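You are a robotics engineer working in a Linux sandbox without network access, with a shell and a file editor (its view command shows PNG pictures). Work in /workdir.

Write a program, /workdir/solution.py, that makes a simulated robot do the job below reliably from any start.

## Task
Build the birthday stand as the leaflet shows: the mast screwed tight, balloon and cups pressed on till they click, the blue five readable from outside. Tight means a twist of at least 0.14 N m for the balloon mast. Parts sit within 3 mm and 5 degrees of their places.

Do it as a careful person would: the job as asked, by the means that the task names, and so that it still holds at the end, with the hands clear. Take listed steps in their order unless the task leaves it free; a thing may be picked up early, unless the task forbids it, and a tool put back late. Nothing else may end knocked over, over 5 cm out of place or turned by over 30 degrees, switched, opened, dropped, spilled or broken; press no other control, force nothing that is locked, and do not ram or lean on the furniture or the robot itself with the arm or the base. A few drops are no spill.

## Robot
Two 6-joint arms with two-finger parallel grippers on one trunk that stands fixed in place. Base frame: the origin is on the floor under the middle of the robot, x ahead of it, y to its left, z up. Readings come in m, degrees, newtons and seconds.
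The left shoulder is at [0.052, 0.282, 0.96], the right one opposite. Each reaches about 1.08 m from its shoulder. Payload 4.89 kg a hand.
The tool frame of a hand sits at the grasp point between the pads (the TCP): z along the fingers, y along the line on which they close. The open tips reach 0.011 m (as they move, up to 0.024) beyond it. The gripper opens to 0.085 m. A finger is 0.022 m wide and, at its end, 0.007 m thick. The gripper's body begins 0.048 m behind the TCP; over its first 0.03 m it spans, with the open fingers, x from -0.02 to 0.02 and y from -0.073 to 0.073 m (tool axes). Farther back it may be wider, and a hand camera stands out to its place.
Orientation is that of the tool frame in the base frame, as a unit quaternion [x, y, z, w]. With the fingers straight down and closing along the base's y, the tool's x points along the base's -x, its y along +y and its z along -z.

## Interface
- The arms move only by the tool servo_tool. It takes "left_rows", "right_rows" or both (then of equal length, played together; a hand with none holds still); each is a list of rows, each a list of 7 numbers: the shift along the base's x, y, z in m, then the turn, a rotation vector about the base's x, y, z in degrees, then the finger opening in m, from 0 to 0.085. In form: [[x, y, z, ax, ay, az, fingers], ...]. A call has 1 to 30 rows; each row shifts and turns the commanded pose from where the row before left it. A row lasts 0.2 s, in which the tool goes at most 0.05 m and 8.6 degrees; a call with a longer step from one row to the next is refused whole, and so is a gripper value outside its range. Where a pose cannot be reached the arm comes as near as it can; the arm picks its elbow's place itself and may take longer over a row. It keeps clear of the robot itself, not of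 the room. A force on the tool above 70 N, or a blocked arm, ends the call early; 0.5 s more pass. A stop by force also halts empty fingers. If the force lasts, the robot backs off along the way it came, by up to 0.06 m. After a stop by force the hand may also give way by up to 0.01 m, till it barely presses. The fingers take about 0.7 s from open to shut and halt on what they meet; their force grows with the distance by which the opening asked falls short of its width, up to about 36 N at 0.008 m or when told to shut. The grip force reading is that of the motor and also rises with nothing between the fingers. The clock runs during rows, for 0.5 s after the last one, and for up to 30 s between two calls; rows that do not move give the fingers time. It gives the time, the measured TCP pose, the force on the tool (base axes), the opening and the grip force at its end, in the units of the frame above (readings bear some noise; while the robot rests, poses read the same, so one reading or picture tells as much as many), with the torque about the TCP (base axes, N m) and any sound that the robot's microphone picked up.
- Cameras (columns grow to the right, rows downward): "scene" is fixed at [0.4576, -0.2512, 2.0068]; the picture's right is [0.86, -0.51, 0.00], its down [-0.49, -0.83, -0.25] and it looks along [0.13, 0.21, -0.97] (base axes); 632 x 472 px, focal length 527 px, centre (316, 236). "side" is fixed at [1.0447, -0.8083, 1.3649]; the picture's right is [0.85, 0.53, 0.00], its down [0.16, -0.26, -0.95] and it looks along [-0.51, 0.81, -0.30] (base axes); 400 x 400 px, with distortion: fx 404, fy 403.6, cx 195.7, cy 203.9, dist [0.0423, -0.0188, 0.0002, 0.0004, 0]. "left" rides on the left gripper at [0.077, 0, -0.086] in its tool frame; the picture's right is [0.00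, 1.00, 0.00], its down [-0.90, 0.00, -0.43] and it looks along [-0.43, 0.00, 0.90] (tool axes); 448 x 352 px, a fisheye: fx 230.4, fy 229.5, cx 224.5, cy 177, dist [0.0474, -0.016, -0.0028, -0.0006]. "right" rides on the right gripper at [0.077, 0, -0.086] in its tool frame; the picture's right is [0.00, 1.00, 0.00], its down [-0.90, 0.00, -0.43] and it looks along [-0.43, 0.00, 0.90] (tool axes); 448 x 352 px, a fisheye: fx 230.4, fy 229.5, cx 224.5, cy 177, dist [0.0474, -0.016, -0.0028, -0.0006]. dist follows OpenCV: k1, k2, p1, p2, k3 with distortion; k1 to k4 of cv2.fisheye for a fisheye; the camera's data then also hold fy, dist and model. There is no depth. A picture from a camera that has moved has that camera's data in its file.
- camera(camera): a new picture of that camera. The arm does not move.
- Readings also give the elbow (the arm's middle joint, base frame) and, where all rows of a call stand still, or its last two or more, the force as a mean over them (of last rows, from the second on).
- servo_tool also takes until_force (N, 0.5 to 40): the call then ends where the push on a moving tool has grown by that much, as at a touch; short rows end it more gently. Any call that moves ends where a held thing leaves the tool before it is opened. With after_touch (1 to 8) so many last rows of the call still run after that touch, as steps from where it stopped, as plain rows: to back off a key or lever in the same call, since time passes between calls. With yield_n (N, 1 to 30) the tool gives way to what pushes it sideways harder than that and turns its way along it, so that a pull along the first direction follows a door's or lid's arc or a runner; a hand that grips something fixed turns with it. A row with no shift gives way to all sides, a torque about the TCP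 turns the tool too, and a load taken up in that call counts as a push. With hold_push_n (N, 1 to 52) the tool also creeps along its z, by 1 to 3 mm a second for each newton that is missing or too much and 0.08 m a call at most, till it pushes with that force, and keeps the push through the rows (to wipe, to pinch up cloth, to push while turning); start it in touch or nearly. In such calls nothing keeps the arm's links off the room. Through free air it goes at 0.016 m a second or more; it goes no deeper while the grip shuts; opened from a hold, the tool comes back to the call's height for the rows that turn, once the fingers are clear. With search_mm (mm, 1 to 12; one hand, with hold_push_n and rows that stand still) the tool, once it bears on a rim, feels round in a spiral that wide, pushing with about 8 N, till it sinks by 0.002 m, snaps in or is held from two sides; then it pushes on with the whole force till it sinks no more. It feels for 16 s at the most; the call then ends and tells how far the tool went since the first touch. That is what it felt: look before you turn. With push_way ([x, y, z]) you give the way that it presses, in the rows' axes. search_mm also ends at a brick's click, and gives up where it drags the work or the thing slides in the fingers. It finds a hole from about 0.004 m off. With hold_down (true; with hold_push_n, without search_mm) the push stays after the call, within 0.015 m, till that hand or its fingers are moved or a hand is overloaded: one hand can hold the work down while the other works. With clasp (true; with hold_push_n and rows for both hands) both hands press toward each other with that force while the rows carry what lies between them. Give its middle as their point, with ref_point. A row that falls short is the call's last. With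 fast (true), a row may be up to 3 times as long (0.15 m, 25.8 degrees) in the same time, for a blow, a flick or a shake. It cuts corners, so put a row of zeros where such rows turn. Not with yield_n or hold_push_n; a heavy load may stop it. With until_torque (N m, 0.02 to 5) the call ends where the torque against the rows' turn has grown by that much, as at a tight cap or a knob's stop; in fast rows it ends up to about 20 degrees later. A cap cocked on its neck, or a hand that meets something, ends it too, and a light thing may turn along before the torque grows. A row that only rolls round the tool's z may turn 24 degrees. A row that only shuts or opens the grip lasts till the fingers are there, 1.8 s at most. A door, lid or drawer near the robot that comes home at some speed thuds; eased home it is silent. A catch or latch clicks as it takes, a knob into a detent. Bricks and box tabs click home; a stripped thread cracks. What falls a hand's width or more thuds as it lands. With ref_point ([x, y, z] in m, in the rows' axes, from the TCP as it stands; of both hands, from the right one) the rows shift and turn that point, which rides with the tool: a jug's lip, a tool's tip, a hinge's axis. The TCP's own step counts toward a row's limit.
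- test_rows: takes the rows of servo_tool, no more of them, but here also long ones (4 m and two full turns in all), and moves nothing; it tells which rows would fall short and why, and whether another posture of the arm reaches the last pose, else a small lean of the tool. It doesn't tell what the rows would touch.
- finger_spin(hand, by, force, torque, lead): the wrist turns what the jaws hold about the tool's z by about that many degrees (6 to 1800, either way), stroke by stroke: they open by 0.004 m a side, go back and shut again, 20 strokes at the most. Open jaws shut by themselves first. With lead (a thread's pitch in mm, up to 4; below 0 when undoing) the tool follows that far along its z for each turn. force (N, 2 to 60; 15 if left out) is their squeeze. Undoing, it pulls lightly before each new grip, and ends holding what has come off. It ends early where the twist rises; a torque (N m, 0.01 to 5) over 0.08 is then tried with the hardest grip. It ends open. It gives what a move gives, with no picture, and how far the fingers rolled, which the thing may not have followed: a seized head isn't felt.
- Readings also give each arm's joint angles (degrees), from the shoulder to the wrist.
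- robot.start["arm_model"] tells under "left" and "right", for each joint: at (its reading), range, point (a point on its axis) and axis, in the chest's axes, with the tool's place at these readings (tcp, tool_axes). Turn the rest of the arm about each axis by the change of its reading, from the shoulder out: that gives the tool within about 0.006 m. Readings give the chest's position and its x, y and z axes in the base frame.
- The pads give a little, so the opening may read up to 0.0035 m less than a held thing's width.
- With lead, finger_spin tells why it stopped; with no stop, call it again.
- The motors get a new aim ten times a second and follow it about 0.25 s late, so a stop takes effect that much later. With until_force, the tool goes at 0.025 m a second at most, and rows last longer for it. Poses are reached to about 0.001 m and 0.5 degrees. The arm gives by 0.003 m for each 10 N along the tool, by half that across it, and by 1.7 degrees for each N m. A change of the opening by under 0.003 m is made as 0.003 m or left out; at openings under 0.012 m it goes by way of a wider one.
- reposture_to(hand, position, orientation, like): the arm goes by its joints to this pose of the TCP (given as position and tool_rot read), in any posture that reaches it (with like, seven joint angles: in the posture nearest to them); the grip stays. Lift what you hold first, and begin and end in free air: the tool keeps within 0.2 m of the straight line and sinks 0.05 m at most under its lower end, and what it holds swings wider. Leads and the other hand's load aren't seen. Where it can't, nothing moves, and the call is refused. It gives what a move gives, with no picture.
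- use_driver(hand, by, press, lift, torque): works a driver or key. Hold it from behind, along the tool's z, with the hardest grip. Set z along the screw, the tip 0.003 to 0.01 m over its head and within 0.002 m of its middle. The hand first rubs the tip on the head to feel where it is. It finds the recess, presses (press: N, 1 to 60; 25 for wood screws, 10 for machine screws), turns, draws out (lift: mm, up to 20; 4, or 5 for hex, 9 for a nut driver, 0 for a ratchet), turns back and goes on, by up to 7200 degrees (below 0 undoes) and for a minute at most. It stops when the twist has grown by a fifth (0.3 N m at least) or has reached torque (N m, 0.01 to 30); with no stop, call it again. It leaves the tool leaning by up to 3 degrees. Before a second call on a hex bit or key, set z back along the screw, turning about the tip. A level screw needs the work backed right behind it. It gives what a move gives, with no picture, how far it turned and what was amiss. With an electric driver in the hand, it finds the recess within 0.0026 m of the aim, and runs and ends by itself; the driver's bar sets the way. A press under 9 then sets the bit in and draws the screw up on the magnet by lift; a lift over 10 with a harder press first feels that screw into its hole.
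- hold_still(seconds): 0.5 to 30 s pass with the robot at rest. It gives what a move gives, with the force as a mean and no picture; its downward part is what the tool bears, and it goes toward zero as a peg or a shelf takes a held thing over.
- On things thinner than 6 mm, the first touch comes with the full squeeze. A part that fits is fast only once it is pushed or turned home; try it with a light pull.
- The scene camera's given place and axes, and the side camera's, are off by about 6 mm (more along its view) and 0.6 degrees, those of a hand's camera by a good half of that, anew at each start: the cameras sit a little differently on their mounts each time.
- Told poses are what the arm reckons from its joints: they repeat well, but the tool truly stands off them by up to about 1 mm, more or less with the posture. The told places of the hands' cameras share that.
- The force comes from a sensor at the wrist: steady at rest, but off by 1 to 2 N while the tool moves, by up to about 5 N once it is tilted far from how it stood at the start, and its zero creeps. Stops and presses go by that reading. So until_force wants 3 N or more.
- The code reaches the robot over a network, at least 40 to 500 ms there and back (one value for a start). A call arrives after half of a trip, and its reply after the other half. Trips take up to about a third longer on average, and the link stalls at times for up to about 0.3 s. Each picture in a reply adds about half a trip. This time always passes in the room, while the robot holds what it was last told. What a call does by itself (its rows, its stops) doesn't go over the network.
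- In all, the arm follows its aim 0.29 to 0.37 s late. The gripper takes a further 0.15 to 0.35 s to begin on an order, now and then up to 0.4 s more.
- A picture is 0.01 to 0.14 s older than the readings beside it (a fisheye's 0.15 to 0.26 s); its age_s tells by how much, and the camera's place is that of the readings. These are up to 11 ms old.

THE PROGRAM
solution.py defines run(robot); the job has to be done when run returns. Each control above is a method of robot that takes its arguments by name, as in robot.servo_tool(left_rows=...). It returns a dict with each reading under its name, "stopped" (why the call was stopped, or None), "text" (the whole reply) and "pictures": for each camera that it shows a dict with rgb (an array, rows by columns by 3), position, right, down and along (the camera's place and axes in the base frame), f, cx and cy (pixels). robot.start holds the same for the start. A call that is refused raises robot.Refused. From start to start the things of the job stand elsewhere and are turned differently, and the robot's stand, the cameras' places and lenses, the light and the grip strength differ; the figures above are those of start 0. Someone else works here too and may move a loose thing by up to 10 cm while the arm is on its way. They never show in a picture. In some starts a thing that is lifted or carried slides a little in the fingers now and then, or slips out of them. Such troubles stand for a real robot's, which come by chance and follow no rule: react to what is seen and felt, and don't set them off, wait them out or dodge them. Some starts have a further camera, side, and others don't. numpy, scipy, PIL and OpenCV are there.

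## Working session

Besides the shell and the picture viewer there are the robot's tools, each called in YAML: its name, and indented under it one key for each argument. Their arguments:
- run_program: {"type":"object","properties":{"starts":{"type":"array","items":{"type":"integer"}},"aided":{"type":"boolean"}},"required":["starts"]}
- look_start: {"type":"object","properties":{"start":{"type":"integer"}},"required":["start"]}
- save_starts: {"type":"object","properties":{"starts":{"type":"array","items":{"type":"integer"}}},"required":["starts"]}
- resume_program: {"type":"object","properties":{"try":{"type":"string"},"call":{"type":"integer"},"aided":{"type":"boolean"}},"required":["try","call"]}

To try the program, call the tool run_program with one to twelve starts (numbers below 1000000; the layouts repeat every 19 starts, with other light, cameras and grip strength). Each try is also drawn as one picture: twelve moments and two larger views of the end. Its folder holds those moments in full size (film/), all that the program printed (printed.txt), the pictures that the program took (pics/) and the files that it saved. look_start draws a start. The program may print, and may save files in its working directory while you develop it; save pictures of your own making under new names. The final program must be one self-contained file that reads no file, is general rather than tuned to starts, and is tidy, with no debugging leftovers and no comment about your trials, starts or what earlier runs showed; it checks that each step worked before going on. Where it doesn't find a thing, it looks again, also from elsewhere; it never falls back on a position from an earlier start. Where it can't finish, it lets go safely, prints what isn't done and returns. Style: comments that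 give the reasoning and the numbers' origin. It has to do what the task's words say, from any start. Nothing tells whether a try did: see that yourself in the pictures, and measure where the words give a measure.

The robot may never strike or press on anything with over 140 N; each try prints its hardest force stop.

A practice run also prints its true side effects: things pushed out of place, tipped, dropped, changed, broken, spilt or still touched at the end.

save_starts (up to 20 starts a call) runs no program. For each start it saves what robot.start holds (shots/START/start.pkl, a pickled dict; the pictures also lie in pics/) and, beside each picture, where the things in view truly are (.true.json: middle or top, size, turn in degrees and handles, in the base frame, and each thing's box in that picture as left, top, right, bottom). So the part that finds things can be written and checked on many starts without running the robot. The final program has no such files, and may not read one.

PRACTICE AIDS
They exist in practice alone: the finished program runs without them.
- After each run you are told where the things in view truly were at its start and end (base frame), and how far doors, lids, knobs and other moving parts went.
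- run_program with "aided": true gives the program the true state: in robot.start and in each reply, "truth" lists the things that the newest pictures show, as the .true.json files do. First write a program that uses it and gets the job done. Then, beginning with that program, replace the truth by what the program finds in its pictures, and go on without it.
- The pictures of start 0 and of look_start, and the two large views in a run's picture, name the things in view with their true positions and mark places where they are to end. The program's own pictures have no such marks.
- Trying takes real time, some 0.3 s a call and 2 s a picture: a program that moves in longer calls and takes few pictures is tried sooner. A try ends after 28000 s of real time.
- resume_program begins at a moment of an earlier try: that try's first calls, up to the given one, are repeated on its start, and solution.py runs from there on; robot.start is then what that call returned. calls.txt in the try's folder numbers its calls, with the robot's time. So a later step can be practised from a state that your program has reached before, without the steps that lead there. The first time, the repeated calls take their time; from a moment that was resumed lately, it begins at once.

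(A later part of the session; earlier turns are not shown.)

```bash
cd /workdir && cat src/e_find.py src/d_view.py
```

```text
# ---------------------------------------------------------------------------------------------
# Finding things: first roughly, by colour and outline, then closely, by their edges
# ---------------------------------------------------------------------------------------------

def guess_stand(view, middle, half):
    """The stand's pose from its rim and its ring of sites, sought within `half` of `middle`, or None."""
    step = 2 * MM
    points, pixels = view.level_map(middle, half + STAND_RADIUS + 0.01, step)
    level = blur(sample(view.log, pixels), 1.0)
    slope = cv2.Sobel(level, -1, 1, 0) + 1j * cv2.Sobel(level, -1, 0, 1)
    # Squaring the slope makes an edge count the same whichever side of it is brighter.
    edges = (slope ** 2).sum(-1) / ((np.abs(slope) ** 2).sum(-1) + 0.04) * view.open_at(pixels)
    ticks = np.arange(-62, 63) * step
    offset = ticks[None, :] + 1j * ticks[:, None]
    ring = np.exp(-0.5 * ((np.abs(offset) - STAND_RADIUS) / step) ** 2)
    kernel = ring * np.exp(2j * np.angle(offset)) / ring.sum()
    rim = cv2.filter2D(edges.real, -1, kernel.real) + cv2.filter2D(edges.imag, -1, kernel.imag)
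    peaks = np.argwhere(rim == ndimage.maximum_filter(rim, 5))
    peaks = peaks[np.argsort(-rim[tuple(peaks.T)])[:6]]

    # Each used site shows a hole or a part; the blank ones and the wood between the sites are plain.
    marks = blur(view.shown['mark'], 3 * MM * view.scale(middle))
    used = np.array([origin(hole.pose) for hole in HOLES])
    plain = origin(site_pose(np.array([*BLANK_SITES * 4, *range(0, 360, 36)], float)))
    turns = turn('z', np.arange(0, 360, 1.5))
    best, best_score = None, 0.45
    for row, column in peaks:
        guesses = pose(points[row, column]) @ turns
        score = rim[row, column]
        for sites, sign in ((used, 1), (plain, -1)):
            at = view.project(carry(guesses, sites))
            seen = view.open_at(at)
            score = score + sign * (np.minimum(sample(marks, at), 0.6) * seen).sum(1) / (seen.sum(1) + 1)
        if score.max() > best_score:
            best, best_score = guesses[score.argmax()], score.max()
    return best


def resting(kind, turned_as, middle, ground):
    """A part turned in some way, with its middle over a point and resting on the ground."""
    p = pose(middle - carry(turned_as, kind.middle)) @ turned_as
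    height, sunk = ground(kind, p)
    return Part(kind, pose((0, 0, height - kind.lowest(p))) @ p, sunk=sunk)


def match(view, shown, hidden, kind, turns, middle, reach, ground):
    """Slides the outline for each way of resting over the picture near `middle`; gives the best Part.

    Its score is the overlap over the union of outline and colour, which also punishes colour that
    spills out round the outline.
    """
    radius, rim = 22, 30                                    # every part is drawn to the same size, px
    zoom = radius / (kind.radius * view.scale(middle))
    slack = int(reach * view.scale(middle) * zoom) + 1
    centre = view.project(middle)
    ticks = np.arange(-rim - slack, rim + slack + 1) / zoom
    pixels = centre + np.stack(np.meshgrid(ticks, ticks), -1)
    seen = view.open_at(pixels, hidden).astype(np.float32)
    colour = sample(shown if zoom > 0.7 else blur(shown, 0.4 / zoom), pixels) * seen
    best = Part(kind, pose(middle), 0.0)
    for turned_as in turns:
        height = resting(kind, turned_as, middle, ground).middle[2]
        guess = resting(kind, turned_as, view.on_level(centre, height), ground)
        at = view.project(guess.middle)
        fine = paint(np.zeros((2 * (2 * rim + 1),) * 2, np.uint8), map(view.project, guess.pieces()),
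                     at + 0.5 - (rim + 0.5) / zoom, 2 * zoom)
        inside = cv2.resize(fine.astype(np.float32), None, fx=0.5, fy=0.5, interpolation=cv2.INTER_AREA)
        halo = cv2.dilate(inside, np.ones((9, 9), np.uint8)) - inside
        overlap, spill, area = (cv2.matchTemplate(a, b, cv2.TM_CCORR)
                                for a, b in ((colour, inside), (colour, halo), (seen, inside)))
        score = overlap / (0.7 * area + 0.3 * inside.sum() + spill + 1e-6)
        row, column = np.unravel_index(score.argmax(), score.shape)
        if score.max() > best.score:
            spot = view.on_level(pixels[rim + row, rim + column], guess.middle[2])
            best = replace(resting(kind, turned_as, spot, ground), score=float(score.max()))
    return best


def overlap(view, part, hidden):
    """The same score for a part at a given pose."""
    pieces = part.pieces()
    pixels = view.project(np.concatenate(pieces))
    low = np.clip(pixels.min(0) - 6, 0, np.array(view.size[::-1]) - 1).astype(int)
    high = np.maximum(pixels.max(0).astype(int) + 7, low + 1)
    window = np.s_[low[1]:high[1], low[0]:high[0]]
    seen = hidden[window] == 0
    inside = paint(np.zeros(seen.shape, np.uint8), np.split(pixels, np.cumsum([len(p) for p in pieces[:-1]], dtype=int)), low)
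    halo = cv2.dilate(inside, np.ones((13, 13), np.uint8)) - inside
    colour = view.shown[part.kind.name][window] * seen
    return float((colour * inside).sum() / (0.8 * (inside * seen).sum() + 0.2 * inside.sum() + (colour * halo).sum() + 30))


def match_any_way(view, shown, hidden, kind, middle, ground):
    """Tries every way of resting and every heading, then the best one more finely."""
    best, best_trust, plain = None, 1.0, False
    for rest in kind.rests:
        upright = abs(rest[2, 2]) > 0.99
        headings = np.arange(0, 360 / len(kind.twins) if upright else 360, 15)
        found = match(view, shown, hidden, kind, turn('z', headings) @ rest, middle, 0.6 * kind.radius, ground)
        trust = 1.0 if rest is kind.rests[0] else 0.8       # an odd way of resting has to be plainly better
        if best is None or found.score * trust > best.score * best_trust:
            best, best_trust, plain = found, trust, upright and kind.round
    if best.score < 0.2:
        return best
    turns = turn('z', [0] if plain else np.arange(-9, 10, 3)) @ pose(axes=best.pose[:3, :3])
    best = match(view, shown, hidden, kind, turns, best.middle, 0.15 * kind.radius, ground)
    return replace(best, score=best.score * best_trust)


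def detect(view, kind, hidden, allowed, ground, level, tries):
    """Parts of a kind, best first, from the strongest patches of its colour among the allowed pixels."""
    shown = view.shown[kind.name]
    left = shown * allowed * (hidden == 0)
    if not left.any():
        return []
    scale = view.scale(view.on_level(ndimage.center_of_mass(allowed)[::-1], level))
    shrink = min(1.0, 12 / (kind.radius * scale))
    found = []
    for _ in range(tries):
        density = blur(cv2.resize(left, None, fx=shrink, fy=shrink, interpolation=cv2.INTER_AREA),
                       0.3 * kind.radius * scale * shrink)
        if density.max() < 0.08:
            break
        peak = (np.array(np.unravel_index(density.argmax(), density.shape))[::-1] + 0.5) / shrink - 0.5
        middle = view.on_level(peak, level + carry(kind.rests[0], kind.middle)[2] - kind.lowest(kind.rests[0]))
        part = match_any_way(view, shown, hidden, kind, middle, ground)
        spent = np.zeros(view.size, np.uint8)
        cv2.circle(spent, tuple(int(v) for v in peak), int(0.4 * kind.radius * scale) + 1, 1, -1)
        if part.score > 0.2:
            view.cover(part.pieces(), spent)
            if all(length(part.middle - other.middle) > 15 * MM for other in found):
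                found.append(part)
        left = left * (cv2.dilate(spent, np.ones((5, 5), np.uint8)) == 0)
    return sorted(found, key=lambda part: -part.score)


def outline(view, pieces, hidden):
    """Base-frame points along the visible outline of convex pieces, with its outward normals in the picture."""
    points, normals, hulls = [], [], [view.project(piece) for piece in pieces]
    for piece, pixels in zip(pieces, hulls):
        order = cv2.convexHull(pixels.astype(np.float32), returnPoints=False)[:, 0]
        following = np.roll(order, -1)
        sides = pixels[following] - pixels[order]
        ends = np.r_[0, np.cumsum(length(sides))]
        where = np.interp(np.arange(0.5, ends[-1], 1.5), ends, np.arange(len(ends)))
        side, share = where.astype(int), (where % 1)[:, None]
        points.append(piece[order[side]] * (1 - share) + piece[following[side]] * share)
        normals.append(unit(sides[side] @ [[0, -1], [1, 0]]))
    points, normals = np.concatenate(points), np.concatenate(normals)
    pixels = view.project(points)
    keep = view.open_at(pixels + 2 * normals, hidden) & view.open_at(pixels - 2 * normals, hidden)
    if len(pieces) > 1 and keep.any():                      # drop the seams between the pieces
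        corner = pixels[keep].min(0) - 5
        union = paint(np.zeros((3 * (pixels[keep].max(0) + 5 - corner)).astype(int)[::-1], np.uint8), hulls, corner, 3)
        for out in (0.7, 2.0):
            keep &= sample(union, ((pixels + out * normals - corner + 0.5) * 3 - 0.5).round()) == 0
    return points[keep], normals[keep]


def edges_near(view, shown, pixels, normals, reach):
    """The four best edges on each normal: their offsets in pixels, and how well each suits (0 to 1).

    An edge suits if it runs along the outline, and the more so if the part's colour ends there.
    """
    ticks = np.arange(-reach - 2, reach + 2.1, 0.5)
    line = pixels[:, None] + ticks[:, None] * normals[:, None]
    by_column, by_row = (sample(slope, line) for slope in view.slopes)
    nx, ny = normals.T[..., None, None]
    across, lengthwise = length(by_column * nx + by_row * ny), length(by_row * nx - by_column * ny)
    before, here, after = across[:, 3:-5], across[:, 4:-4], across[:, 5:-3]
    own = sample(shown, line)
    suits = (((here > before) & (here >= after)) * ramp(here - lengthwise[:, 4:-4], 0.008, 0.06)
             * (0.55 + 0.45 * own[:, :-8]) * (1 - 0.6 * own[:, 8:]))
    offsets = ticks[4:-4] + 0.25 * (before - after) / np.minimum(before - 2 * here + after, -1e-6) * (suits > 0)
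    best = np.argsort(-suits, axis=1)[:, :4]
    return np.take_along_axis(offsets, best, 1), np.take_along_axis(suits, best, 1)


@dataclass
class Sighting:
    """A part to be fitted in a view, and the pixels that other things hide."""
    view: View
    part: Part
    hidden: np.ndarray
    weight: float = 1.0


def fit_edges(sightings, frames, sigmas, reach):
    """Finds the step that lays the outlines on edges that are at most `reach` pixels off.

    frames(step) gives for each sighting the frame in which its part's pose counts, and sigmas say how
    far each number of the step is expected to stray from zero. Gives the step and the share of the
    visible outline that lies on an edge.
    """
    # Light and shade make a thing look a little bigger or smaller. A last unknown takes that up,
    # or it would be read as distance.
    sigmas = np.r_[sigmas, 0.5 * MM]
    step, random = np.zeros(len(sigmas)), np.random.default_rng(0)         # the step counts in sigmas
    for first, reach in ((True, reach), (False, 3), (False, 2)):
        rows = []
        tried = [frames(((step + d) * sigmas)[:-1]) for d in np.r_[[0 * step], 1e-3 * np.eye(len(step))[:-1]]]
        for s, placed in zip(sightings, np.swapaxes(tried, 0, 1)):
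            points, normals = outline(s.view, s.part.shape(placed[0]), s.hidden)
            if len(points):
                pixels = s.view.project(carry(placed @ inverse(placed[0]), points))
                swell = s.view.scale(points) * sigmas[-1]
                rows.append((np.c_[dot(pixels[1:] - pixels[0], normals).T * 1e3, swell], np.full(len(points), s.weight),
                             *edges_near(s.view, s.view.shown[s.part.kind.name],
                                         pixels[0] + step[-1] * swell[:, None] * normals, normals, reach)))
        if sum(len(row[1]) for row in rows) < 15:
            return (step * sigmas)[:-1], 0.0
        slopes, weight, offsets, suits = map(np.concatenate, zip(*rows))
        offsets = offsets + (slopes @ step)[:, None]

        def support(moved, width):
            return suits * np.exp(-0.5 * ((moved[..., None] - offsets) / width) ** 2)

        if first:                           # a narrowing random search, so that a near edge cannot trap the fit
            trials, every = random.normal(size=(500, len(step))), len(weight) // 120 + 1
            for width in np.geomspace(max(reach / 4, 1), 1, 4):
                moved = trials @ slopes[::every].T
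                near = suits[::every] * np.exp(-0.5 * ((moved[..., None] - offsets[::every]) / width) ** 2)
                merit = 60 * np.average(near.max(-1), 1, weight[::every]) - 0.5 * dot(trials, trials)
                best = trials[np.argsort(-merit)[:25]]
                spread = np.linalg.inv(np.eye(len(step)) * 4 + slopes.T @ slopes / (len(slopes) * width ** 2) * 2)
                trials = np.r_[best, np.repeat(best, 12, 0) + random.multivariate_normal(0 * step, spread, 300)]
            step = best[0]
        for width in (1.3, 1.0, 0.8):
            near = support(slopes @ step, width)
            trust = 0.5 * weight * near.max(1)
            edge = np.take_along_axis(offsets, near.argmax(1)[:, None], 1)[:, 0]
            step = np.linalg.solve(slopes.T @ (trust[:, None] * slopes) + np.eye(len(step)), slopes.T @ (trust * edge))
    return (step * sigmas)[:-1], float(np.average(support(slopes @ step, 1.0).max(1), weights=weight))


def settle(views, part, hiddens, about, sigmas, reach=10):
    """Fits one part in several views. It may shift along and turn about the axes of the pose `about`."""
    def moved(step):
        return about @ nudge(step) @ inverse(about)

    # A view that shows the part end on has a short outline, but tells as much as any other.
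    extents = np.array([len(outline(view, part.shape(), hidden)[0]) + 30 for view, hidden in zip(views, hiddens)])
    sightings = [Sighting(view, part, hidden, weight) for view, hidden, weight in zip(views, hiddens, extents.mean() / extents)]
    step, quality = fit_edges(sightings, lambda step: [moved(step)] * len(views),
                              np.r_[sigmas[:3], np.radians(sigmas[3:])], reach)
    return replace(part.moved(moved(step)), score=quality)


def likelier(usual, unusual):
    """Of two fits, the one with more freedom is only believed if it is plainly better."""
    return unusual if unusual.score > usual.score + 0.07 else usual


def tumble(views, part, hiddens):
    """Fits of a part that may lie or lean in any way: it climbs by colour from scattered turns, then fits edges."""
    kind, random = part.kind, np.random.default_rng(0)

    def merit(frame):
        return sum(overlap(view, Part(kind, frame @ pose(-kind.middle)), hidden) for view, hidden in zip(views, hiddens))

    def apart(a, b):
        return angle(z_axis(a), z_axis(b)) if kind.round else swing(a @ kind.twins, b).min()

    def leaders(frames, count):
        kept = []
        for frame in sorted(frames, key=merit, reverse=True):
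            if len(kept) < count and all(apart(frame, other) > 25 for other in kept):
                kept.append(frame)
        return kept

    def climb(frame):
        best = merit(frame)
        for spread in np.geomspace(1, 0.15, 120):
            tried = frame @ nudge(spread * random.normal(size=6) * np.repeat([3 * MM, 0.17], 3))
            score = merit(tried)
            if score > best:
                frame, best = tried, score
        return frame

    turns = Rotation.from_quat(random.normal(size=(200 if kind.round else 1200, 4))).as_matrix()
    return [settle(views, Part(kind, frame @ pose(-kind.middle)), hiddens, frame, [1.5 * MM] * 3 + [5] * 3, 6)
            for frame in leaders(map(climb, leaders(pose(part.middle, turns), 4 if kind.round else 10)), 4)]


def slide(view, part, hidden, reach):
    """Fits a part that can only shift and turn on the level, by up to about `reach` pixels."""
    shift = 0.4 * reach / view.scale(part.middle)
    return settle([view], part, [hidden], pose(part.middle),
                  [shift, shift, 1e-6, 1e-4, 1e-4, min(np.degrees(shift / part.kind.radius), 10)], reach)

# ---------------------------------------------------------------------------------------------
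# Pictures
# ---------------------------------------------------------------------------------------------

def sample(image, pixels):
    """The image at the pixels (column, row), interpolated."""
    flat = np.asarray(pixels, np.float32).reshape(-1, pixels.shape[-2], 2)
    values = cv2.remap(image, flat, None, cv2.INTER_LINEAR, borderMode=cv2.BORDER_REPLICATE)
    return values.reshape(pixels.shape[:-1] + image.shape[2:])


def blur(image, sigma):
    return cv2.GaussianBlur(image, (0, 0), sigma)


def paint(canvas, outlines, corner=(0, 0), zoom=1):
    """Fills the convex hull of each set of pixels; the canvas starts at `corner` of the picture."""
    for pixels in outlines:
        fine = np.clip((pixels - corner + 0.5) * zoom - 0.5, -2e4, 2e4) * 16
        cv2.fillConvexPoly(canvas, cv2.convexHull(fine.round().astype(np.int32)), 1, shift=4)
    return canvas


class View:
    """A picture with its camera, whose told pose is corrected by `trim`."""

    def __init__(self, picture, trim=np.eye(4)):
        axes = np.array([picture['right'], picture['down'], picture['along']]).T
        self.told = pose(picture['position'], Rotation.from_matrix(axes).as_matrix())
        self.pose = self.told @ trim
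        self.focal = np.array([picture['f'], picture.get('fy', picture['f'])])
        self.centre = np.array([picture['cx'], picture['cy']])
        self.fisheye = picture['dist'] if picture.get('model') == 'fisheye' else None
        self.rgb = picture['rgb'].astype(np.float32)
        self.size = self.rgb.shape[:2]
        # In logarithms, shade and a camera's colour cast are both mere offsets.
        self.log = np.log(self.rgb + 8)
        smooth = blur(np.log(self.rgb + 24), 0.7)          # the offset keeps the grain of dark pixels down
        self.slopes = [cv2.Sobel(smooth, -1, *order, scale=1 / 8) for order in ((1, 0), (0, 1))]
        self.hidden = np.zeros(self.size, np.uint8)
        self.shown, self.faint = {}, {}
        if self.fisheye is not None:                        # the lens leaves the corners black
            rows, columns = np.indices(self.size)
            self.hidden[np.hypot(columns - self.centre[0], rows - self.centre[1]) > 245] = 1

    def bend(self, off_axis):
        """Fisheye: distance from the picture's centre, in focal lengths, for an angle off the axis."""
        return off_axis * np.polyval([*self.fisheye[::-1], 1], off_axis ** 2)

    def project(self, points):
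        local = (points - origin(self.pose)) @ self.pose[:3, :3]
        if self.fisheye is None:
            return local[..., :2] / np.maximum(local[..., 2:], 1e-3) * self.focal + self.centre
        off_axis = np.minimum(np.arctan2(length(local[..., :2]), local[..., 2]), 1.5)
        return unit(local[..., :2]) * self.bend(off_axis)[..., None] * self.focal + self.centre

    def rays(self, pixels):
        flat = (np.asarray(pixels, float) - self.centre) / self.focal
        if self.fisheye is None:
            off_axis = np.arctan(length(flat))
        else:
            table = np.linspace(0, 1.4, 300)
            off_axis = np.interp(length(flat), self.bend(table), table)
        local = np.concatenate([unit(flat) * np.sin(off_axis)[..., None], np.cos(off_axis)[..., None]], -1)
        return local @ self.pose[:3, :3].T

    def on_level(self, pixels, z):
        """Where the rays meet a level plane; far away for those that never do."""
        rays, eye = self.rays(pixels), origin(self.pose)
        return eye + rays * ((z - eye[2]) / np.minimum(rays[..., 2], -1e-3))[..., None]

    def scale(self, point):
        """Pixels per metre at a point."""
        return self.focal[0] / length(point - origin(self.pose))

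    def open_at(self, pixels, hidden=None):
        """Which pixels are inside the picture and not hidden."""
        inside = ((pixels > 1) & (pixels < np.array(self.size[::-1]) - 2)).all(-1)
        column, row = np.moveaxis(np.where(inside[..., None], pixels, 0).round().astype(int), -1, 0)
        return inside & ((self.hidden if hidden is None else hidden)[row, column] == 0)

    def cover(self, solids, canvas=None):
        """Paints convex solids, given by their points, as hidden."""
        ahead = [p[(p - origin(self.pose)) @ z_axis(self.pose) > 0.015] for p in solids]
        return paint(self.hidden if canvas is None else canvas, [self.project(p) for p in ahead if len(p) > 2])

    def showing(self, block):
        """The pixels that show the upper face of a block too big for its edges to count as straight."""
        rows, columns = np.indices(self.size)[:, ::2, ::2]
        eye, rays, normal = origin(self.pose), self.rays(np.stack([columns, rows], -1) + 0.5), z_axis(block.place)
        reach = (carry(block.place, block.half * UP) - eye) @ normal / (rays @ normal)
        hit = (reach > 0) & (block.distance(eye + reach[..., None] * rays) < 0.1 * MM)
        return cv2.resize(hit.astype(np.uint8), self.size[::-1], interpolation=cv2.INTER_NEAREST)

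    def level_map(self, middle, half, step):
        """Base-frame points of a square level grid, and the pixels that show them."""
        ticks = np.arange(-half, half + step / 2, step)
        points = middle + np.stack(np.broadcast_arrays(ticks[None, :], ticks[:, None], 0), -1)
        return points, self.project(points)

    def read_colours(self, middle):
        """Fills `shown`: for each kind, how much each pixel looks like it, from 0 to 1.

        Colours count from the bare wood round `middle`, which takes out light and colour cast. The
        bounds lie between the clusters that the parts and the wood form in these coordinates.
        """
        pixels = self.level_map(middle, 0.3, 0.006)[1].reshape(-1, 2)
        ground = sample(self.log, pixels)[self.open_at(pixels)]
        if len(ground) < 50:
            raise Setback('the camera sees none of the table')
        warm = ground[:, 0] - ground[:, 2]
        ground = ground[(warm >= np.percentile(warm, 30)) & (ground[:, 1] >= np.percentile(ground[:, 1], 30))]
        tint = blur(self.log, 0.6) - np.median(ground, axis=0)
        red, blue, light = tint[..., 0] - tint[..., 1], tint[..., 2] - tint[..., 1], tint[..., 1]
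        ruddy = red + 0.35 * blue           # a measure of hue that sheen leaves unchanged on wood
        # Sheen whitens whole patches of the table, so pale things are also told from what is round them.
        window = int(np.clip(0.04 * self.scale(middle), 10, 60)) * 2 + 1
        local = blur(self.log, 0.6) - np.log(cv2.medianBlur(self.rgb.astype(np.uint8), window) + np.float32(8))
        yellow = ramp(np.maximum(blue, local[..., 2] - local[..., 1] - 0.1), -0.15, -0.4)
        glint = ramp(np.minimum(light, local[..., 1]), 0.12, 0.28) * ramp(red, 0.0, -0.06) * ramp(blue, 0.5, 0.4)
        # Glare on the floor is as pale as paper, but has no print on it.
        disc = cv2.getStructuringElement(cv2.MORPH_ELLIPSE, (window, window))
        paper = ramp(light + blue, 0.0, 0.2) * ramp(blue, 0.05, 0.15)
        paper = paper * cv2.dilate(ramp(blur(local[..., 2], 1.0), -0.25, -0.4), disc)
        self.shown = {
            'balloon': ramp(blue, 0.3, 0.55) * ramp(red, -0.12, 0.05),
            'five': ramp(blue - red, 0.4, 0.65) * ramp(red, -0.02, -0.14),
            'heart': ramp(red, 0.35, 0.6) * ramp(blue, -0.8, -0.5),
            'candle': ramp(ruddy, 0.2, 0.3) * ramp(red, 0.75, 0.55) * ramp(blue, -0.1, 0.0) * ramp(blue, 0.55, 0.4)
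            * ramp(light, -1.4, -1.0),
            'star': yellow,
            'cup': np.maximum(yellow, glint),
            'mast': ramp(np.minimum(light + blue, local[..., 2]), 0.08, 0.3) * ramp(blue, 0.0, 0.1) * ramp(blue, 0.55, 0.4),
            'leaflet': cv2.morphologyEx(paper, cv2.MORPH_CLOSE, disc),
            'rack': ramp(ruddy - 0.1 * light, 0.03, 0.07) * ramp(light, 0.1, 0.0) * ramp(light, -1.4, -1.0),
            'hole': ramp(local[..., 1], -0.1, -0.5),
            'mark': ramp(length(local), 0.2, 0.7)}
        redder, bluer, lighter = local[..., 0] - local[..., 1], local[..., 2] - local[..., 1], local[..., 1]
        self.faint = {
            'star': ramp(lighter, 0.15, 0.28) * ramp(redder, 0.06, 0.0),
            'heart': ramp(redder, 0.1, 0.2) * ramp(np.abs(bluer - 0.1), 0.35, 0.2),
            'mast': np.maximum(ramp(bluer - redder, 0.04, 0.14), 0.6 * ramp(lighter, -0.1, -0.2) * ramp(redder, 0.04, 0.0))}

    def relent(self, kind, where=1.0):
        """Counts fainter signs too: a figure that lies flat catches the sheen, a standing mast the wood's colour."""
        self.shown[kind.name] = np.maximum(self.shown[kind.name], self.faint.get(kind.name, 0) * where)
```

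```bash
cd /workdir && cat src/a_geometry.py src/b_robot_model.py; cat exp/dbg.py exp/slip.py; cat build.sh
```

```text
"""Builds the birthday stand: mast, balloon, five cups, star, heart and five, five candles.

Every step is the same loop: survey the table from above, look at the part from close by, grip it
(by way of the other hand if no one grip serves for both taking and placing), measure how it sits
in the fingers and where its seat is, feel it home, and check the result.

Lengths are metres and angles degrees. A pose is a 4 x 4 matrix; most helpers take stacks of them.
"""
import collections
import contextlib
import copy
import functools
import heapq
import itertools
from dataclasses import dataclass, replace

import cv2
import numpy as np
from scipy import ndimage
from scipy.optimize import least_squares
from scipy.spatial import ConvexHull
from scipy.spatial.transform import Rotation

MM = 0.001
UP = np.array([0.0, 0.0, 1.0])


class Setback(Exception):
    """An attempt went wrong in a way that looking again and retrying may cure."""


# ---------------------------------------------------------------------------------------------
# Poses and solids
# ---------------------------------------------------------------------------------------------

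def length(v):
    return np.linalg.norm(v, axis=-1)


def unit(v):
    return v / np.maximum(length(v), 1e-12)[..., None]


def dot(a, b):
    return (a * b).sum(-1)


def ramp(value, none, full):
    """0 where the value is at `none` or short of it, 1 at `full` or beyond."""
    return np.clip((value - none) / (full - none), 0, 1)


def pose(position=(0, 0, 0), axes=np.eye(3)):
    position, axes = np.asarray(position, float), np.asarray(axes, float)
    result = np.zeros(np.broadcast_shapes(position.shape[:-1], axes.shape[:-2]) + (4, 4))
    result[..., :3, :3], result[..., :3, 3], result[..., 3, 3] = axes, position, 1
    return result


def turn(axis, degrees):
    """Rotation about 'x', 'y' or 'z'."""
    vector = np.radians(degrees)[..., None] * np.eye(3)['xyz'.index(axis)]
    axes = Rotation.from_rotvec(vector.reshape(-1, 3)).as_matrix()
    return pose(axes=axes.reshape(vector.shape + (3,)))


def nudge(step):
    """The pose for a shift (step[:3]) and a rotation vector in radians (step[3:])."""
    return pose(step[:3], Rotation.from_rotvec(step[3:]).as_matrix())


def inverse(p):
    axes = np.swapaxes(p[..., :3, :3], -1, -2)
    return pose(-(axes @ p[..., :3, 3:])[..., 0], axes)


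def carry(p, points):
    """Points given in the frame of a pose, in the frame that the pose is given in."""
    points = np.asarray(points, float)
    if points.ndim == 1:
        return p[..., :3, :3] @ points + p[..., :3, 3]
    return points @ np.swapaxes(p[..., :3, :3], -1, -2) + p[..., None, :3, 3]


def origin(p):
    return p[..., :3, 3]


def z_axis(p):
    return p[..., :3, 2]


def angle(a, b):
    return np.degrees(np.arccos(np.clip(dot(unit(a), unit(b)), -1, 1)))


def swing(a, b):
    """The angle of the turn that takes one pose's axes to the other's."""
    return np.degrees(np.arccos(np.clip(((a[..., :3, :3] * b[..., :3, :3]).sum((-1, -2)) - 1) / 2, -1, 1)))


def heading(v):
    return np.degrees(np.arctan2(v[..., 1], v[..., 0]))


def along(start, direction):
    """A pose at start whose z axis has the given direction."""
    return pose(start) @ turn('z', heading(direction)) @ turn('y', angle(direction, UP))


def circle(radius, count, z=0.0):
    a = np.linspace(0, 2 * np.pi, count, endpoint=False)
    return np.c_[radius * np.cos(a), radius * np.sin(a), np.full(count, z)]


@dataclass
class Block:
    """A box, or a cylinder along z, in the frame `place`, grown on all sides by `pad`."""
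    place: np.ndarray
    half: np.ndarray
    round: bool = False
    pad: float = 0.0

    def at(self, p, pad=0.0):
        return Block(p @ self.place, self.half, self.round, self.pad + pad)

    def distance(self, points):
        local = np.abs((points - origin(self.place)) @ self.place[:3, :3])
        if self.round:
            local[..., 0], local[..., 1] = np.hypot(local[..., 0], local[..., 1]), 0
        excess = local - self.half
        return length(np.maximum(excess, 0)) + np.minimum(excess.max(-1), 0) - self.pad

    def corners(self):
        half = self.half + self.pad
        if self.round:
            return carry(self.place, np.r_[circle(half[0], 16, -half[2]), circle(half[0], 16, half[2])])
        return carry(self.place, np.array(list(itertools.product((-1, 1), repeat=3))) * half)

    def skin(self, spacing):
        """Points all over the surface, for testing this block against others."""
        ticks = [np.linspace(-1, 1, int(np.ceil(2 * h / spacing)) + 1) for h in self.half]
        grid = np.array(list(itertools.product(*ticks)))
        grid = grid[np.abs(grid).max(1) > 0.999]
        if self.round:
            grid[:, :2] = unit(grid[:, :2]) * np.abs(grid[:, :2]).max(1, keepdims=True)
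        return carry(self.place, grid * self.half)


def box(low, high, scale=MM):
    low, high = np.array(low) * scale, np.array(high) * scale
    return Block(pose((low + high) / 2), np.abs(high - low) / 2)


def drum(radius, bottom, top):
    """Cylinder on the z axis, from sizes in mm."""
    return Block(pose((0, 0, (bottom + top) / 2 * MM)), np.array([radius, radius, (top - bottom) / 2]) * MM, True)


def rod(a, b, radius):
    return Block(along((a + b) / 2, b - a), np.array([0, 0, length(b - a) / 2]), pad=radius)


def gaps(points, pads, blocks, enough=0.03):
    """For each row of padded points, the least distance to the blocks, counted up to `enough`."""
    flat, pads = points.reshape(-1, 3), np.broadcast_to(pads, points.shape[:-1]).ravel()
    least = np.full(len(flat), enough)
    x, y, z = flat.T.copy()
    for block in blocks:
        reach = np.abs(block.place[:3, :3]) @ block.half + block.pad + enough
        mid = origin(block.place)
        near = np.flatnonzero(np.abs(z - mid[2]) < reach[2] + pads)
        near = near[(np.abs(x[near] - mid[0]) < reach[0] + pads[near])
                    & (np.abs(y[near] - mid[1]) < reach[1] + pads[near])]
        if len(near):
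            least[near] = np.minimum(least[near], block.distance(flat[near]) - pads[near])
    return least.reshape(points.shape[:-1]).min(-1)


# ---------------------------------------------------------------------------------------------
# The robot's shape and joints
# ---------------------------------------------------------------------------------------------

HANDS = ('left', 'right')
OTHER = {'left': 'right', 'right': 'left'}
MIRROR = {'left': -1.0, 'right': 1.0}
DOWN = turn('y', 180)                       # fingers down, closing along the base's y

# Link lengths, as read from the joint axes in robot.start['arm_model'].
ARM_BASE = {'left': np.array([0.06, 0.42, 0.96]), 'right': np.array([0.06, -0.42, 0.96])}
UPPER_ARM, FOREARM, SIDE_STEP, WRIST_LINK, HAND_LINK = 0.425, 0.392, 0.134, 0.1, 0.242
# Joint limits for planning: inside the real ones, off the stretched elbow and the straight wrist,
# and with the elbow kept in front of the wall behind the robot.
JOINT_LOW = np.array([-35, -22, 10, -58, 20, -170])
JOINT_HIGH = np.array([95, 75, 150, 200, 160, 170])

# Hand camera in the tool frame (x right, y down, z along the view), from the robot's description.
HAND_CAMERA = pose((0.077, 0, -0.086)) @ turn('y', -25.5) @ turn('z', 90)


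def joints_for(hand, tool):
    """Elbow-up joint angles for tool poses, and by how many degrees they keep inside the limits."""
    side, z, x = MIRROR[hand], z_axis(tool), tool[..., :3, 0]
    wrist = origin(tool) - HAND_LINK * z - ARM_BASE[hand]
    spread = np.hypot(wrist[..., 0], wrist[..., 1])
    swing = np.arctan2(wrist[..., 1], wrist[..., 0]) - side * np.arcsin(np.minimum(SIDE_STEP / spread, 1))
    outward = np.stack([np.cos(swing), np.sin(swing), 0 * swing], -1)
    across = np.cross(UP, outward)
    link = unit(np.cross(z, across))
    forearm_end = wrist - WRIST_LINK * link
    far, high = dot(forearm_end, outward), forearm_end[..., 2]
    elbow = np.arccos(np.clip((far ** 2 + high ** 2 - UPPER_ARM ** 2 - FOREARM ** 2)
                              / (2 * UPPER_ARM * FOREARM), -1, 1))
    shoulder = np.arctan2(far, high) - np.arctan2(FOREARM * np.sin(elbow), UPPER_ARM + FOREARM * np.cos(elbow))
    bend = shoulder + elbow - np.arctan2(-link[..., 2], dot(link, outward))
    lean = np.arccos(np.clip(side * dot(z, across), -1, 1))
    roll = np.arctan2(-side * dot(np.cross(link, x), z), -dot(link, x))
    q = np.degrees(np.stack([side * swing, shoulder, elbow, bend, lean, roll], -1))
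    return q, np.minimum(q - JOINT_LOW, JOINT_HIGH - q).min(-1)


def arm_at(hand, q):
    """The tool pose at joint angles q, and the arm as rods (start, end, radius)."""
    side, q = MIRROR[hand], np.radians(q)
    swing, shoulder, elbow, bend, lean, roll = np.moveaxis(q, -1, 0)[..., None]
    outward = np.cos(swing) * np.array([1, 0, 0]) + side * np.sin(swing) * np.array([0, 1, 0])
    inward = side * np.cross(UP, outward)
    knee = ARM_BASE[hand] + UPPER_ARM * (np.sin(shoulder) * outward + np.cos(shoulder) * UP)
    end = knee + FOREARM * (np.sin(shoulder + elbow) * outward + np.cos(shoulder + elbow) * UP)
    dip = shoulder + elbow - bend
    link = np.cos(dip) * outward - np.sin(dip) * UP
    z = -np.sin(lean) * (np.sin(dip) * outward + np.cos(dip) * UP) + np.cos(lean) * inward
    x = -np.cos(roll) * link - side * np.sin(roll) * np.cross(z, link)
    bent = end + SIDE_STEP * inward
    wrist = bent + WRIST_LINK * link
    rods = [((ARM_BASE[hand] + knee) / 2 + SIDE_STEP * inward, knee + SIDE_STEP * inward, 0.065),
            (knee + 0.15 * inward, knee, 0.068), (knee, end, 0.052), (end - 0.02 * inward, bent, 0.05),
            (bent - 0.025 * link, wrist, 0.05), (wrist - 0.025 * z, wrist + 0.1 * z, 0.05)]
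    return pose(wrist + HAND_LINK * z, np.stack([x, np.cross(z, x), z], -1)), rods


def fingertip(opening):
    """How far the tips reach beyond the TCP: they swing on 57 mm links, from 11 mm (open) to 25 mm."""
    sine = (opening / 2 - 5 * MM) / (57.2 * MM)
    return 11 * MM + 57.2 * MM * (np.sqrt(1 - sine ** 2) - 0.755)


def gripper_blocks(opening):
    """The gripper in the tool frame, measured in pictures: the two pads first, then the rest."""
    inner, tip = opening / 2 / MM, fingertip(opening) / MM
    finger = [((-11, inner, tip - 37.5), (11, inner + 7.5, tip)),
              ((-9, inner + 7, tip - 37.5), (9, inner + 14, tip - 19)),
              ((-18, inner + 3, tip - 52), (18, inner + 33, tip - 36)),
              ((-19, 8, -72), (19, min(inner + 46, 75), tip - 52))]
    blocks = [box(np.multiply(low, (1, s, 1)), np.multiply(high, (1, s, 1))) for low, high in finger for s in (1, -1)]
    return blocks + [box((-20, -68, -95), (20, 68, -65)), box((-31, -38, -100), (31, 38, -48)), drum(40, -145, -100),
                     box((-57, -18, -121), (-31, 18, -82)), box((31, -22, -125), (100, 22, -80))]


@functools.cache
def gripper_points(opening):
    """Points on the gripper with the room that each is given: none at the pads, 3 mm elsewhere."""
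    blocks = gripper_blocks(opening)
    fine = np.concatenate([b.skin(8 * MM) for b in blocks[:2]])
    coarse = np.concatenate([b.skin(19 * MM) for b in blocks[2:]])
    coarse = coarse[gaps(coarse[:, None], 0, blocks) > -MM]
    return np.r_[fine, coarse], np.r_[np.zeros(len(fine)), np.full(len(coarse), 3 * MM)]



# ---- development harness (not part of the program) ----
import pickle as _pk, time as _tm, traceback as _tb
np.set_printoptions(precision=4, suppress=True, linewidth=160)
_LOG = []
_KINDS = {k.name: k for k in (MAST, BALLOON, CUP, CANDLE, STAR, HEART, FIVE)}
_NM = {'birthday stand': 'stand', 'birthday candle': 'candle', 'wooden five': 'five', 'wooden heart': 'heart', 'wooden star': 'star', 'candle cup': 'cup', 'balloon mast': 'mast', 'wooden balloon': 'balloon'}
class _Spy:
    def __init__(s, robot):
        s.r, s.start, s.Refused, s.n, s.truth, s.npic, s.t = robot, robot.start, robot.Refused, 0, [], 0, 0
    def __getattr__(s, name):
        def f(**k):
            r = getattr(s.r, name)(**k); s.n += 1
            if name == 'camera':
                s.truth = r.get('truth', []); s.pic = r['pictures'][k['camera']]
            else:
                s.t = r['t']; h = k.get('hand') or ('left' if 'left_rows' in k else 'right')
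                opts = {a: b for a, b in k.items() if not a.endswith('rows') and a != 'push_way'}
                if opts or r['stopped'] or r.get('heard'):
                    print(f'   #{s.n} t{r["t"]:.0f} {h[0]} {opts} p{np.array(r[h + "_position"])} F{r[h + "_force"]} w{r[h + "_gripper_width"]}', r.get('heard', ''), (r['stopped'] or '').split(': ', 1)[-1][:60], r.get('fingers rolled', ''))
            return r
        return f
def _P(p): return None if p is None else (p.kind.name, p.pose.copy(), p.score, p.sunk)
def _state(e):
    t = e.table
    return dict(level=t.level, stand=None if t.stand is None else t.stand.copy(), leaflet=_P(t.leaflet), racks={RACKS.index(k): v.pose for k, v in t.racks.items()},
                emptied=list(t.emptied), loose=[_P(p) for p in t.loose], mounted=[_P(p) for p in t.mounted], trim=dict(e.trim), reading={k: v for k, v in e.arms.reading.items() if k not in ('pictures', 'text', 'truth')},
                load={h: _P(p) for h, p in e.arms.load.items()})
def _near(spy, part):
    c = [t for t in spy.truth if _NM.get(t['name']) == part.kind.name]
    if not c: return ''
    mid = carry(part.pose, (part.kind.skin.min(0) + part.kind.skin.max(0)) / 2 * [0, 0, 1])
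    t = min(c, key=lambda t: length(np.array(t['centre']) - mid))
    return f"err {np.round((mid - t['centre']) * 1000, 1)} tilt {angle(z_axis(part.pose), UP):.1f}/{t.get('tilt', 0)} yaw {heading(part.pose[:3, 0]):.0f}/{t['yaw']}"
def _wrap(cls, name, after):
    old = getattr(cls, name)
    def new(self, *a, **k):
        e = self if cls is Eyes else self.eyes
        enc = lambda x: ('view', x.index) if isinstance(x, View) else ('part', _P(x)) if isinstance(x, Part) else [enc(y) for y in x] if isinstance(x, list) else None if isinstance(x, (dict, Kind, Option)) else x
        rec = dict(what=name, n=e.arms.robot.n, state=_state(e), args=[enc(x) for x in a]); _LOG.append(rec)
        r = old(self, *a, **k); rec['ok'] = True
        after(self, r, rec, e.arms.robot, *a); return r
    setattr(cls, name, new)
def _look(e, v, rec, spy, *a):
    v.index = len(_LOG) - 1; rec.update(pic=spy.pic, truth=spy.truth)
def _stand_err(e, spy):
    t = [t for t in spy.truth if 'stand' in t['name']]
    return f"stand {np.round((origin(e.table.stand)[:2] - t[0]['centre'][:2]) * 1000, 1)} {heading(e.table.stand[:3, 0]) - t[0]['yaw']:.1f}" if t else ''
_wrap(Eyes, 'look', _look)
_wrap(Eyes, 'survey', lambda e, r, rec, spy, *a: print(f'#{spy.n} t{spy.t:.0f} survey', ' '.join(f'{p.kind.name[:3]}{p.score * 100:.0f}' for p in e.table.loose), len(e.table.racks), _stand_err(e, spy)))
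_wrap(Eyes, 'calibrate', lambda e, r, rec, spy: print('calibrated', e.table.level, _stand_err(e, spy), {h: np.round(origin(t) * 1000, 1) for h, t in e.trim.items()}))
_wrap(Eyes, 'confirm', lambda e, r, rec, spy, *a: print(f' #{spy.n} confirm {r.kind.name} {r.score:.2f}', _near(spy, r)))
_wrap(Eyes, 'locate', lambda e, r, rec, spy, *a: print(f' #{spy.n} locate {r.score:.2f}', _near(spy, r)))
def _ml(e, r, rec, spy, hand, *a):
    p = Part(e.arms.load[hand].kind, e.arms.tool(hand) @ e.arms.load[hand].pose); d = inverse(rec['state']['load'][hand][1]) @ e.arms.load[hand].pose
    print(f' #{spy.n} in {hand} moved {np.round(origin(d) * 1000, 1)} {swing(d, STANDING):.1f}', _near(spy, p))
_wrap(Eyes, 'measure_load', _ml)
_wrap(Eyes, 'seen_home', lambda e, r, rec, spy, v, g: print(f' #{spy.n} seen_home {r}', _near(spy, Part(g.kind, e.table.stand @ g.pose)), _stand_err(e, spy)))
_wrap(Builder, 'aim', lambda b, r, rec, spy, *a: print(f' #{spy.n} aimed tilt {tilt(r):.0f}', _stand_err(b.eyes, spy)))
_wrap(Eyes, 'seen_reversed', lambda e, r, rec, spy, h, g: print(f' #{spy.n} reversed {r}', _near(spy, Part(g.kind, e.table.stand @ g.pose))))
_wrap(Builder, 'press_on', lambda b, r, rec, spy, g, s: print(f' #{spy.n} PRESSED {g.kind.name} off {r * 1000:.1f}'))
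_wrap(Builder, 'mount', lambda b, r, rec, spy, g: print(f'MOUNTED {g.kind.name} felt {b.felt_home}'))
_bearing = Arms.bearing
def _b(a, h):
    r = _bearing(a, h); print(f'   bearing {r}'); return r
Arms.bearing = _b
_run = run
_print, _lines = print, []
def print(*a):
    s = ' '.join(map(str, a)).replace('the force on the tool changed by as much as was asked; the c', 'TOUCH').replace('it sank and bears again, or is held from two sides; the comm', 'SANK'); _lines.append(s)
def run(robot):
    t0 = _tm.time()
    try:
        _run(_Spy(robot))
    except Exception:
        _print(_tb.format_exc()[-700:])
    _pk.dump(_LOG, open('log.pkl', 'wb')); open('dbg.txt', 'w').write('\n'.join(_lines) + '\n')
    _print(sum(s.startswith('Trying') for s in _lines), 'retries;', _lines[-1][:150], '; real', round(_tm.time() - t0))

# ---- letting go in mid-move, to imitate a slip ----
def _slip_move(e, hand, tool, share):
    a = e.arms; real = a.play; total = length(origin(a.tool(hand) - tool)); kind = a.load[hand].kind
    def release(steps):
        a.play = real; a.order[hand] = a.width(hand) + 0.012
        real(hand, list(steps) + [np.zeros(6)] * 3); a.set_fingers(hand, 0.0); a.load[hand] = None
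        print(f'DROPPED {kind.name} at {origin(a.tool(hand))} share {share:.2f}')
        raise Setback('dropped')
    if share <= 0: release([])
    def play(h, steps, **o):
        left = length(origin(a.tool(h)) + np.cumsum(np.array(steps)[:, :3], 0) - origin(tool))
        k = np.flatnonzero(left < max(1 - share, 0.02) * total + 0.002)
        if h != hand or not len(k): return real(h, steps, **o)
        k = max(k[0] - 2, 0)
        if k and not real(h, steps[:k], **o): return False
        release(steps[k:k + 4])
    a.play = play
    try:
        _plain_move(e, hand, tool); release([])
    finally:
        a.play = real
_plain_move = Eyes.move
#!/bin/bash
# usage: build.sh [extra files...]  -> solution.py
cd /workdir && cat src/[a-z]_*.py "$@" > solution.py
```

```bash
cd /workdir && cat ed.py && cat /tmp/t28.py && cat /tmp/t30.py && cat exp/drop.py | head -60 && cat exp/collect.py | head -70; cat show.sh show2.sh
```

```text
import os
def sub(f,a,b):
    f=f if os.path.exists(f) else [os.path.join('/workdir/src',x) for x in sorted(os.listdir('/workdir/src')) if x.startswith(f+'_')][0]
    s=open(f).read(); assert s.count(a)==1,(f,a[:60],s.count(a)); open(f,'w').write(s.replace(a,b))
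def between(f,a,b,new):
    f=f if os.path.exists(f) else [os.path.join('/workdir/src',x) for x in sorted(os.listdir('/workdir/src')) if x.startswith(f+'_')][0]
    s=open(f).read(); assert s.count(a)==1,(f,a[:60],s.count(a)); i=s.index(a); j=len(s) if b is None else s.index(b,i+1); open(f,'w').write(s[:i]+new+s[j:])
"""survey + confirm + locate on the drop set"""
import sys,time; sys.path[:0]=['/workdir']
from dropset import *
from multiprocessing import Pool
verbose='-v' in sys.argv; argv=[a for a in sys.argv[1:] if a!='-v']
def one(name):
    cv2.setNumThreads(1)
    d=case(name); K=KINDS[d['kind']]; t=d['true']; e=eyes_at(d['after']); T=e.table; e.at_first=vw(d['before']); e.park=lambda *a:None
    T.find_racks=T.find_leaflet=lambda v:None; W=collections.Counter({k:ALL[k] for k in ([CUP,STAR] if K in (CUP,STAR) else [K])})
    keep=[p for p in T.loose if p.kind not in W]; note=T.note
    def note2(f,w): note(f,ALL)
    T.note=note2; e.survey(W,K)
    c=[p for p in T.of_kind(K) if length((centre(p)-t['centre'])[:2])<0.035]; s=f"{name} {K.name} t{t['tilt']} z{t['centre'][2]*1000-970:.0f}: "
    if not c: return s+'NOT SEEN '+str([('%.2f e%.0f t%.0f'%(p.score,*err(p,t))) for p in T.of_kind(K)]),None,None
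    p=min(c,key=lambda p:length(centre(p)-t['centre'])); s+='scene %.2f e%.0f t%.0f'%(p.score,*err(p,t)); V=[vw(r) for r in d['close'][:2]]; ims=None; ok=False; res=None
    try:
        p=e.confirm(V[0],p,ALL); s+=' | conf %.2f e%.0f t%.0f'%(p.score,*err(p,t)); t0=time.time()
        try: p=e.locate(V,p); a,b=err(p,t); s+=' | loc %.2f e%.1f t%.0f'%(p.score,a,b); ok=a<(4 if K is BALLOON else 3) and abs(b-t['tilt'])<6
        finally:
            s+=' '+' '.join('[%.0f/%.0f e%.0f t%.0f]'%(f.score*100,c*100,*err(f,t)) for f,c in e.debug[:4])
            ims=[crop(w,np.array(t['centre']),1.7*K.radius*w.scale(p.middle),150,[p]) for w in V]
        if ok: res=(name,[(q.kind.name,q.pose,q.score,q.sunk) for q in T.loose])
    except Setback as x: s+=' '+str(x)[-16:]
    return (None,None,res) if ok and not verbose else (s,ims,res)
if __name__=='__main__':
    R=Pool(2).map(one,select(argv),1); ims=[]
    for s,i,_ in R:
        if s: print(s); ims+=i or []
    if not argv: pickle.dump([r[2] for r in R if r[2]],open('/tmp/located.pkl','wb'))
    print(sum(r[0] is None for r in R),'ok of',len(R))
    if ims: mont(ims,10,1)
"""locate replays on ordinary runs: t30.py RUN,RUN"""
import sys,time; sys.path[:0]=['/workdir']
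from replay import *
from multiprocessing import Pool
def one(run):
    cv2.setNumThreads(1); L=load(run); out=[]
    for r in L:
        if r['what']=='locate':
            e=eyes_at(r); a=args_of(L,r,e); t0=time.time()
            try: p=e.locate(*a)
            except Setback as s: out.append((run,r['n'],a[1].kind.name,99,99,0,-1,str(s),0)); continue
            te=truth_err(a[0][1],p) or truth_err(a[0][0],p); k=[f is p for f,_ in e.debug].index(True)
            out.append((run,r['n'],p.kind.name,length(te[0]),te[1],te[2] if not p.kind.round else 0,k,' '.join('[%.0f/%.0f e%.1f t%.0f]'%(f.score*100,c*100,length(truth_err(a[0][0],f)[0]),angle(z_axis(f.pose),UP)) for f,c in e.debug[:4]),time.time()-t0))
    return out
if __name__=='__main__':
    R=sum(Pool(2).map(one,sys.argv[1].split(','),1),[])
    for x in R:
        if x[6]>=2 or x[6]<0 or x[3]>(4 if x[2]=='balloon' else 2.6) or abs(x[4])>4 or min(abs(x[5]),abs(abs(x[5])-180))>5: print(x[0],x[1],x[2],'e%.1f dt%.1f dy%.1f pick%d'%x[3:7],x[7])
    print(len(R),collections.Counter(x[6] for x in R),'mean err %.2f time %.1f'%(np.mean([min(x[3],9) for x in R]),np.mean([x[8] for x in R])))

# ---- deliberate drops, for testing the recovery ----
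_seen = collections.Counter()
_rng = np.random.default_rng(0)
_DROP = dict(mast=[1], balloon=[1], cup=[1, 4], star=[1], heart=[1], five=[1], candle=[1, 4])
_mv = Eyes.move
def _move(e, hand, tool):
    load = e.arms.load[hand]
    if load and not getattr(e.arms, '_done', False):
        e.arms._done = True
        _seen[load.kind.name] += 1
        if _seen[load.kind.name] in _DROP[load.kind.name]:
            global _rng
            _rng = np.random.default_rng(int(abs(e.table.stand[0, 3]) * 1e6) + sum(_seen.values()))
            share = _rng.uniform(0.1, 1.1)
            a = e.arms; real = a.play; start = a.tool(hand); total = length(origin(start - tool))
            def play(h, steps, **o):
                for i in range(0, len(steps), 2):
                    real(h, steps[i:i + 2], **o)
                    if h == hand and length(origin(a.tool(h) - tool)) < max(1 - share, 0.02) * total + 0.002:
                        a.play = real
                        a.set_fingers(h, a.width(h) + 0.012); a.rest(h, 3); a.set_fingers(h, 0.0)
                        print(f'DROPPED {load.kind.name} at {origin(a.tool(h))} share {share:.2f}')
                        raise Setback('dropped')
                return True
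            a.play = play
            try:
                return _mv(e, hand, tool)
            finally:
                a.play = real
    return _mv(e, hand, tool)
Eyes.move = _move
_tk = Builder.take
def _take(b, goal):
    r = _tk(b, goal); b.arms._done = False; return r
Builder.take = _take
ATTEMPTS = 7
def _build(b):
    b.persist(b.get_bearings)
    for goal in list(b.undone):
        try:
            b.persist(b.mount, goal); b.undone.remove(goal)
        except Setback:
            print('SKIPPED', goal.kind.name)
            if goal.kind is MAST: return
            for h in HANDS:
                if b.arms.load[h]: b.persist(b.put_down, h)
Builder.build = _build

# ---- drops parts and takes pictures of them ----
_spots = []
_of = Table.of_kind
Table.of_kind = lambda t, kind: [p for p in _of(t, kind) if all(length((p.middle - s)[:2]) > 0.03 for s in _spots)]
Eyes.sweep = lambda *a: None
def _build(b):
    b.persist(b.get_bearings)
    e, a, t = b.eyes, b.arms, b.table; spy = a.robot
    rng = np.random.default_rng(int(abs(t.stand[0, 3]) * 1e6)); steps = list(b.undone)
    for i in (0, 1, 2, 3, 4, 5, 7, 8, 9, 10, 12, 14):
        goal = steps[i]; kind = goal.kind; t.shunned = []
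        try:
            e.park(); e.look('scene', origin(t.stand)); before = [x['centre'] for x in spy.truth if _NM.get(x['name']) == kind.name]; first = len(_LOG) - 1
            try:
                hand = b.take(goal)
            except Setback as s:
                print('TAKE', s); b.check_loads()
                if 'left the tool' not in str(s): continue
                hand = None
            if hand:
                way = way_to_place(t, goal, hand, a.load[hand].pose, a.width(hand))
                tool = hovering(way.tool, kind) if way.cost < np.inf else plan_hand_over(t, goal, hand, a.load[hand], a.width(hand))[0].tool
                with contextlib.suppress(Setback): _slip_move(e, hand, tool, rng.uniform(-0.3, 1.0))
                b.check_loads()
                if a.load[hand]: b.put_down(hand)
            e.park(); e.look('scene', origin(t.stand)); second = len(_LOG) - 1
            now = [x for x in spy.truth if _NM.get(x['name']) == kind.name]
            x = max(now, key=lambda x: min(length(np.array(x['centre']) - c) for c in before)); c = np.array(x['centre']); _spots.append(c)
            hand = HANDS[int(c[1] < 0)]; a.set_fingers(hand, 0.085); h0 = rng.uniform(0, 360); close = []
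            print('LANDED', kind.name, c, x['tilt'], x['yaw'])
            if c[2] > 0.95:
                for h in (h0, h0 + 90, h0 + 225):
                    with contextlib.suppress(Setback):
                        e.look_from(hand, c, CLOSE, looking_along(slanting(np.array([h, h + 180]), 48))); close.append(len(_LOG) - 1)
            _LOG.append(dict(what='drop', n=spy.n, kind=kind.name, true=x, before=first, after=second, close=close, state=_state(e)))
        except Exception as s:
            print('FAILED', kind.name, repr(s)[:100]); b.check_loads()
            for h in HANDS:
                if a.load[h]: b.put_down(h)
Builder.build = _build
#!/bin/bash
# show.sh RUN [from-regex] : compact view of a run's log
grep -v "until_force': 6" runs/$1*/dbg.txt | grep -v " survey " | sed -e "s/'//g; s/hold_push_n/push/; s/until_force/uf/; s/hand: [a-z]*, by: 540, force: 15, //; s/, lead: 1.25//; s/  */ /g" | cut -c1-125
#!/bin/bash
./show.sh $1 | grep -E "Trying|DROPPED|SKIPPED|MOUNTED|locate|confirm|PRESSED" | sed -e 's/Trying again/T/; s/ yaw.*//' | cut -c1-90
```

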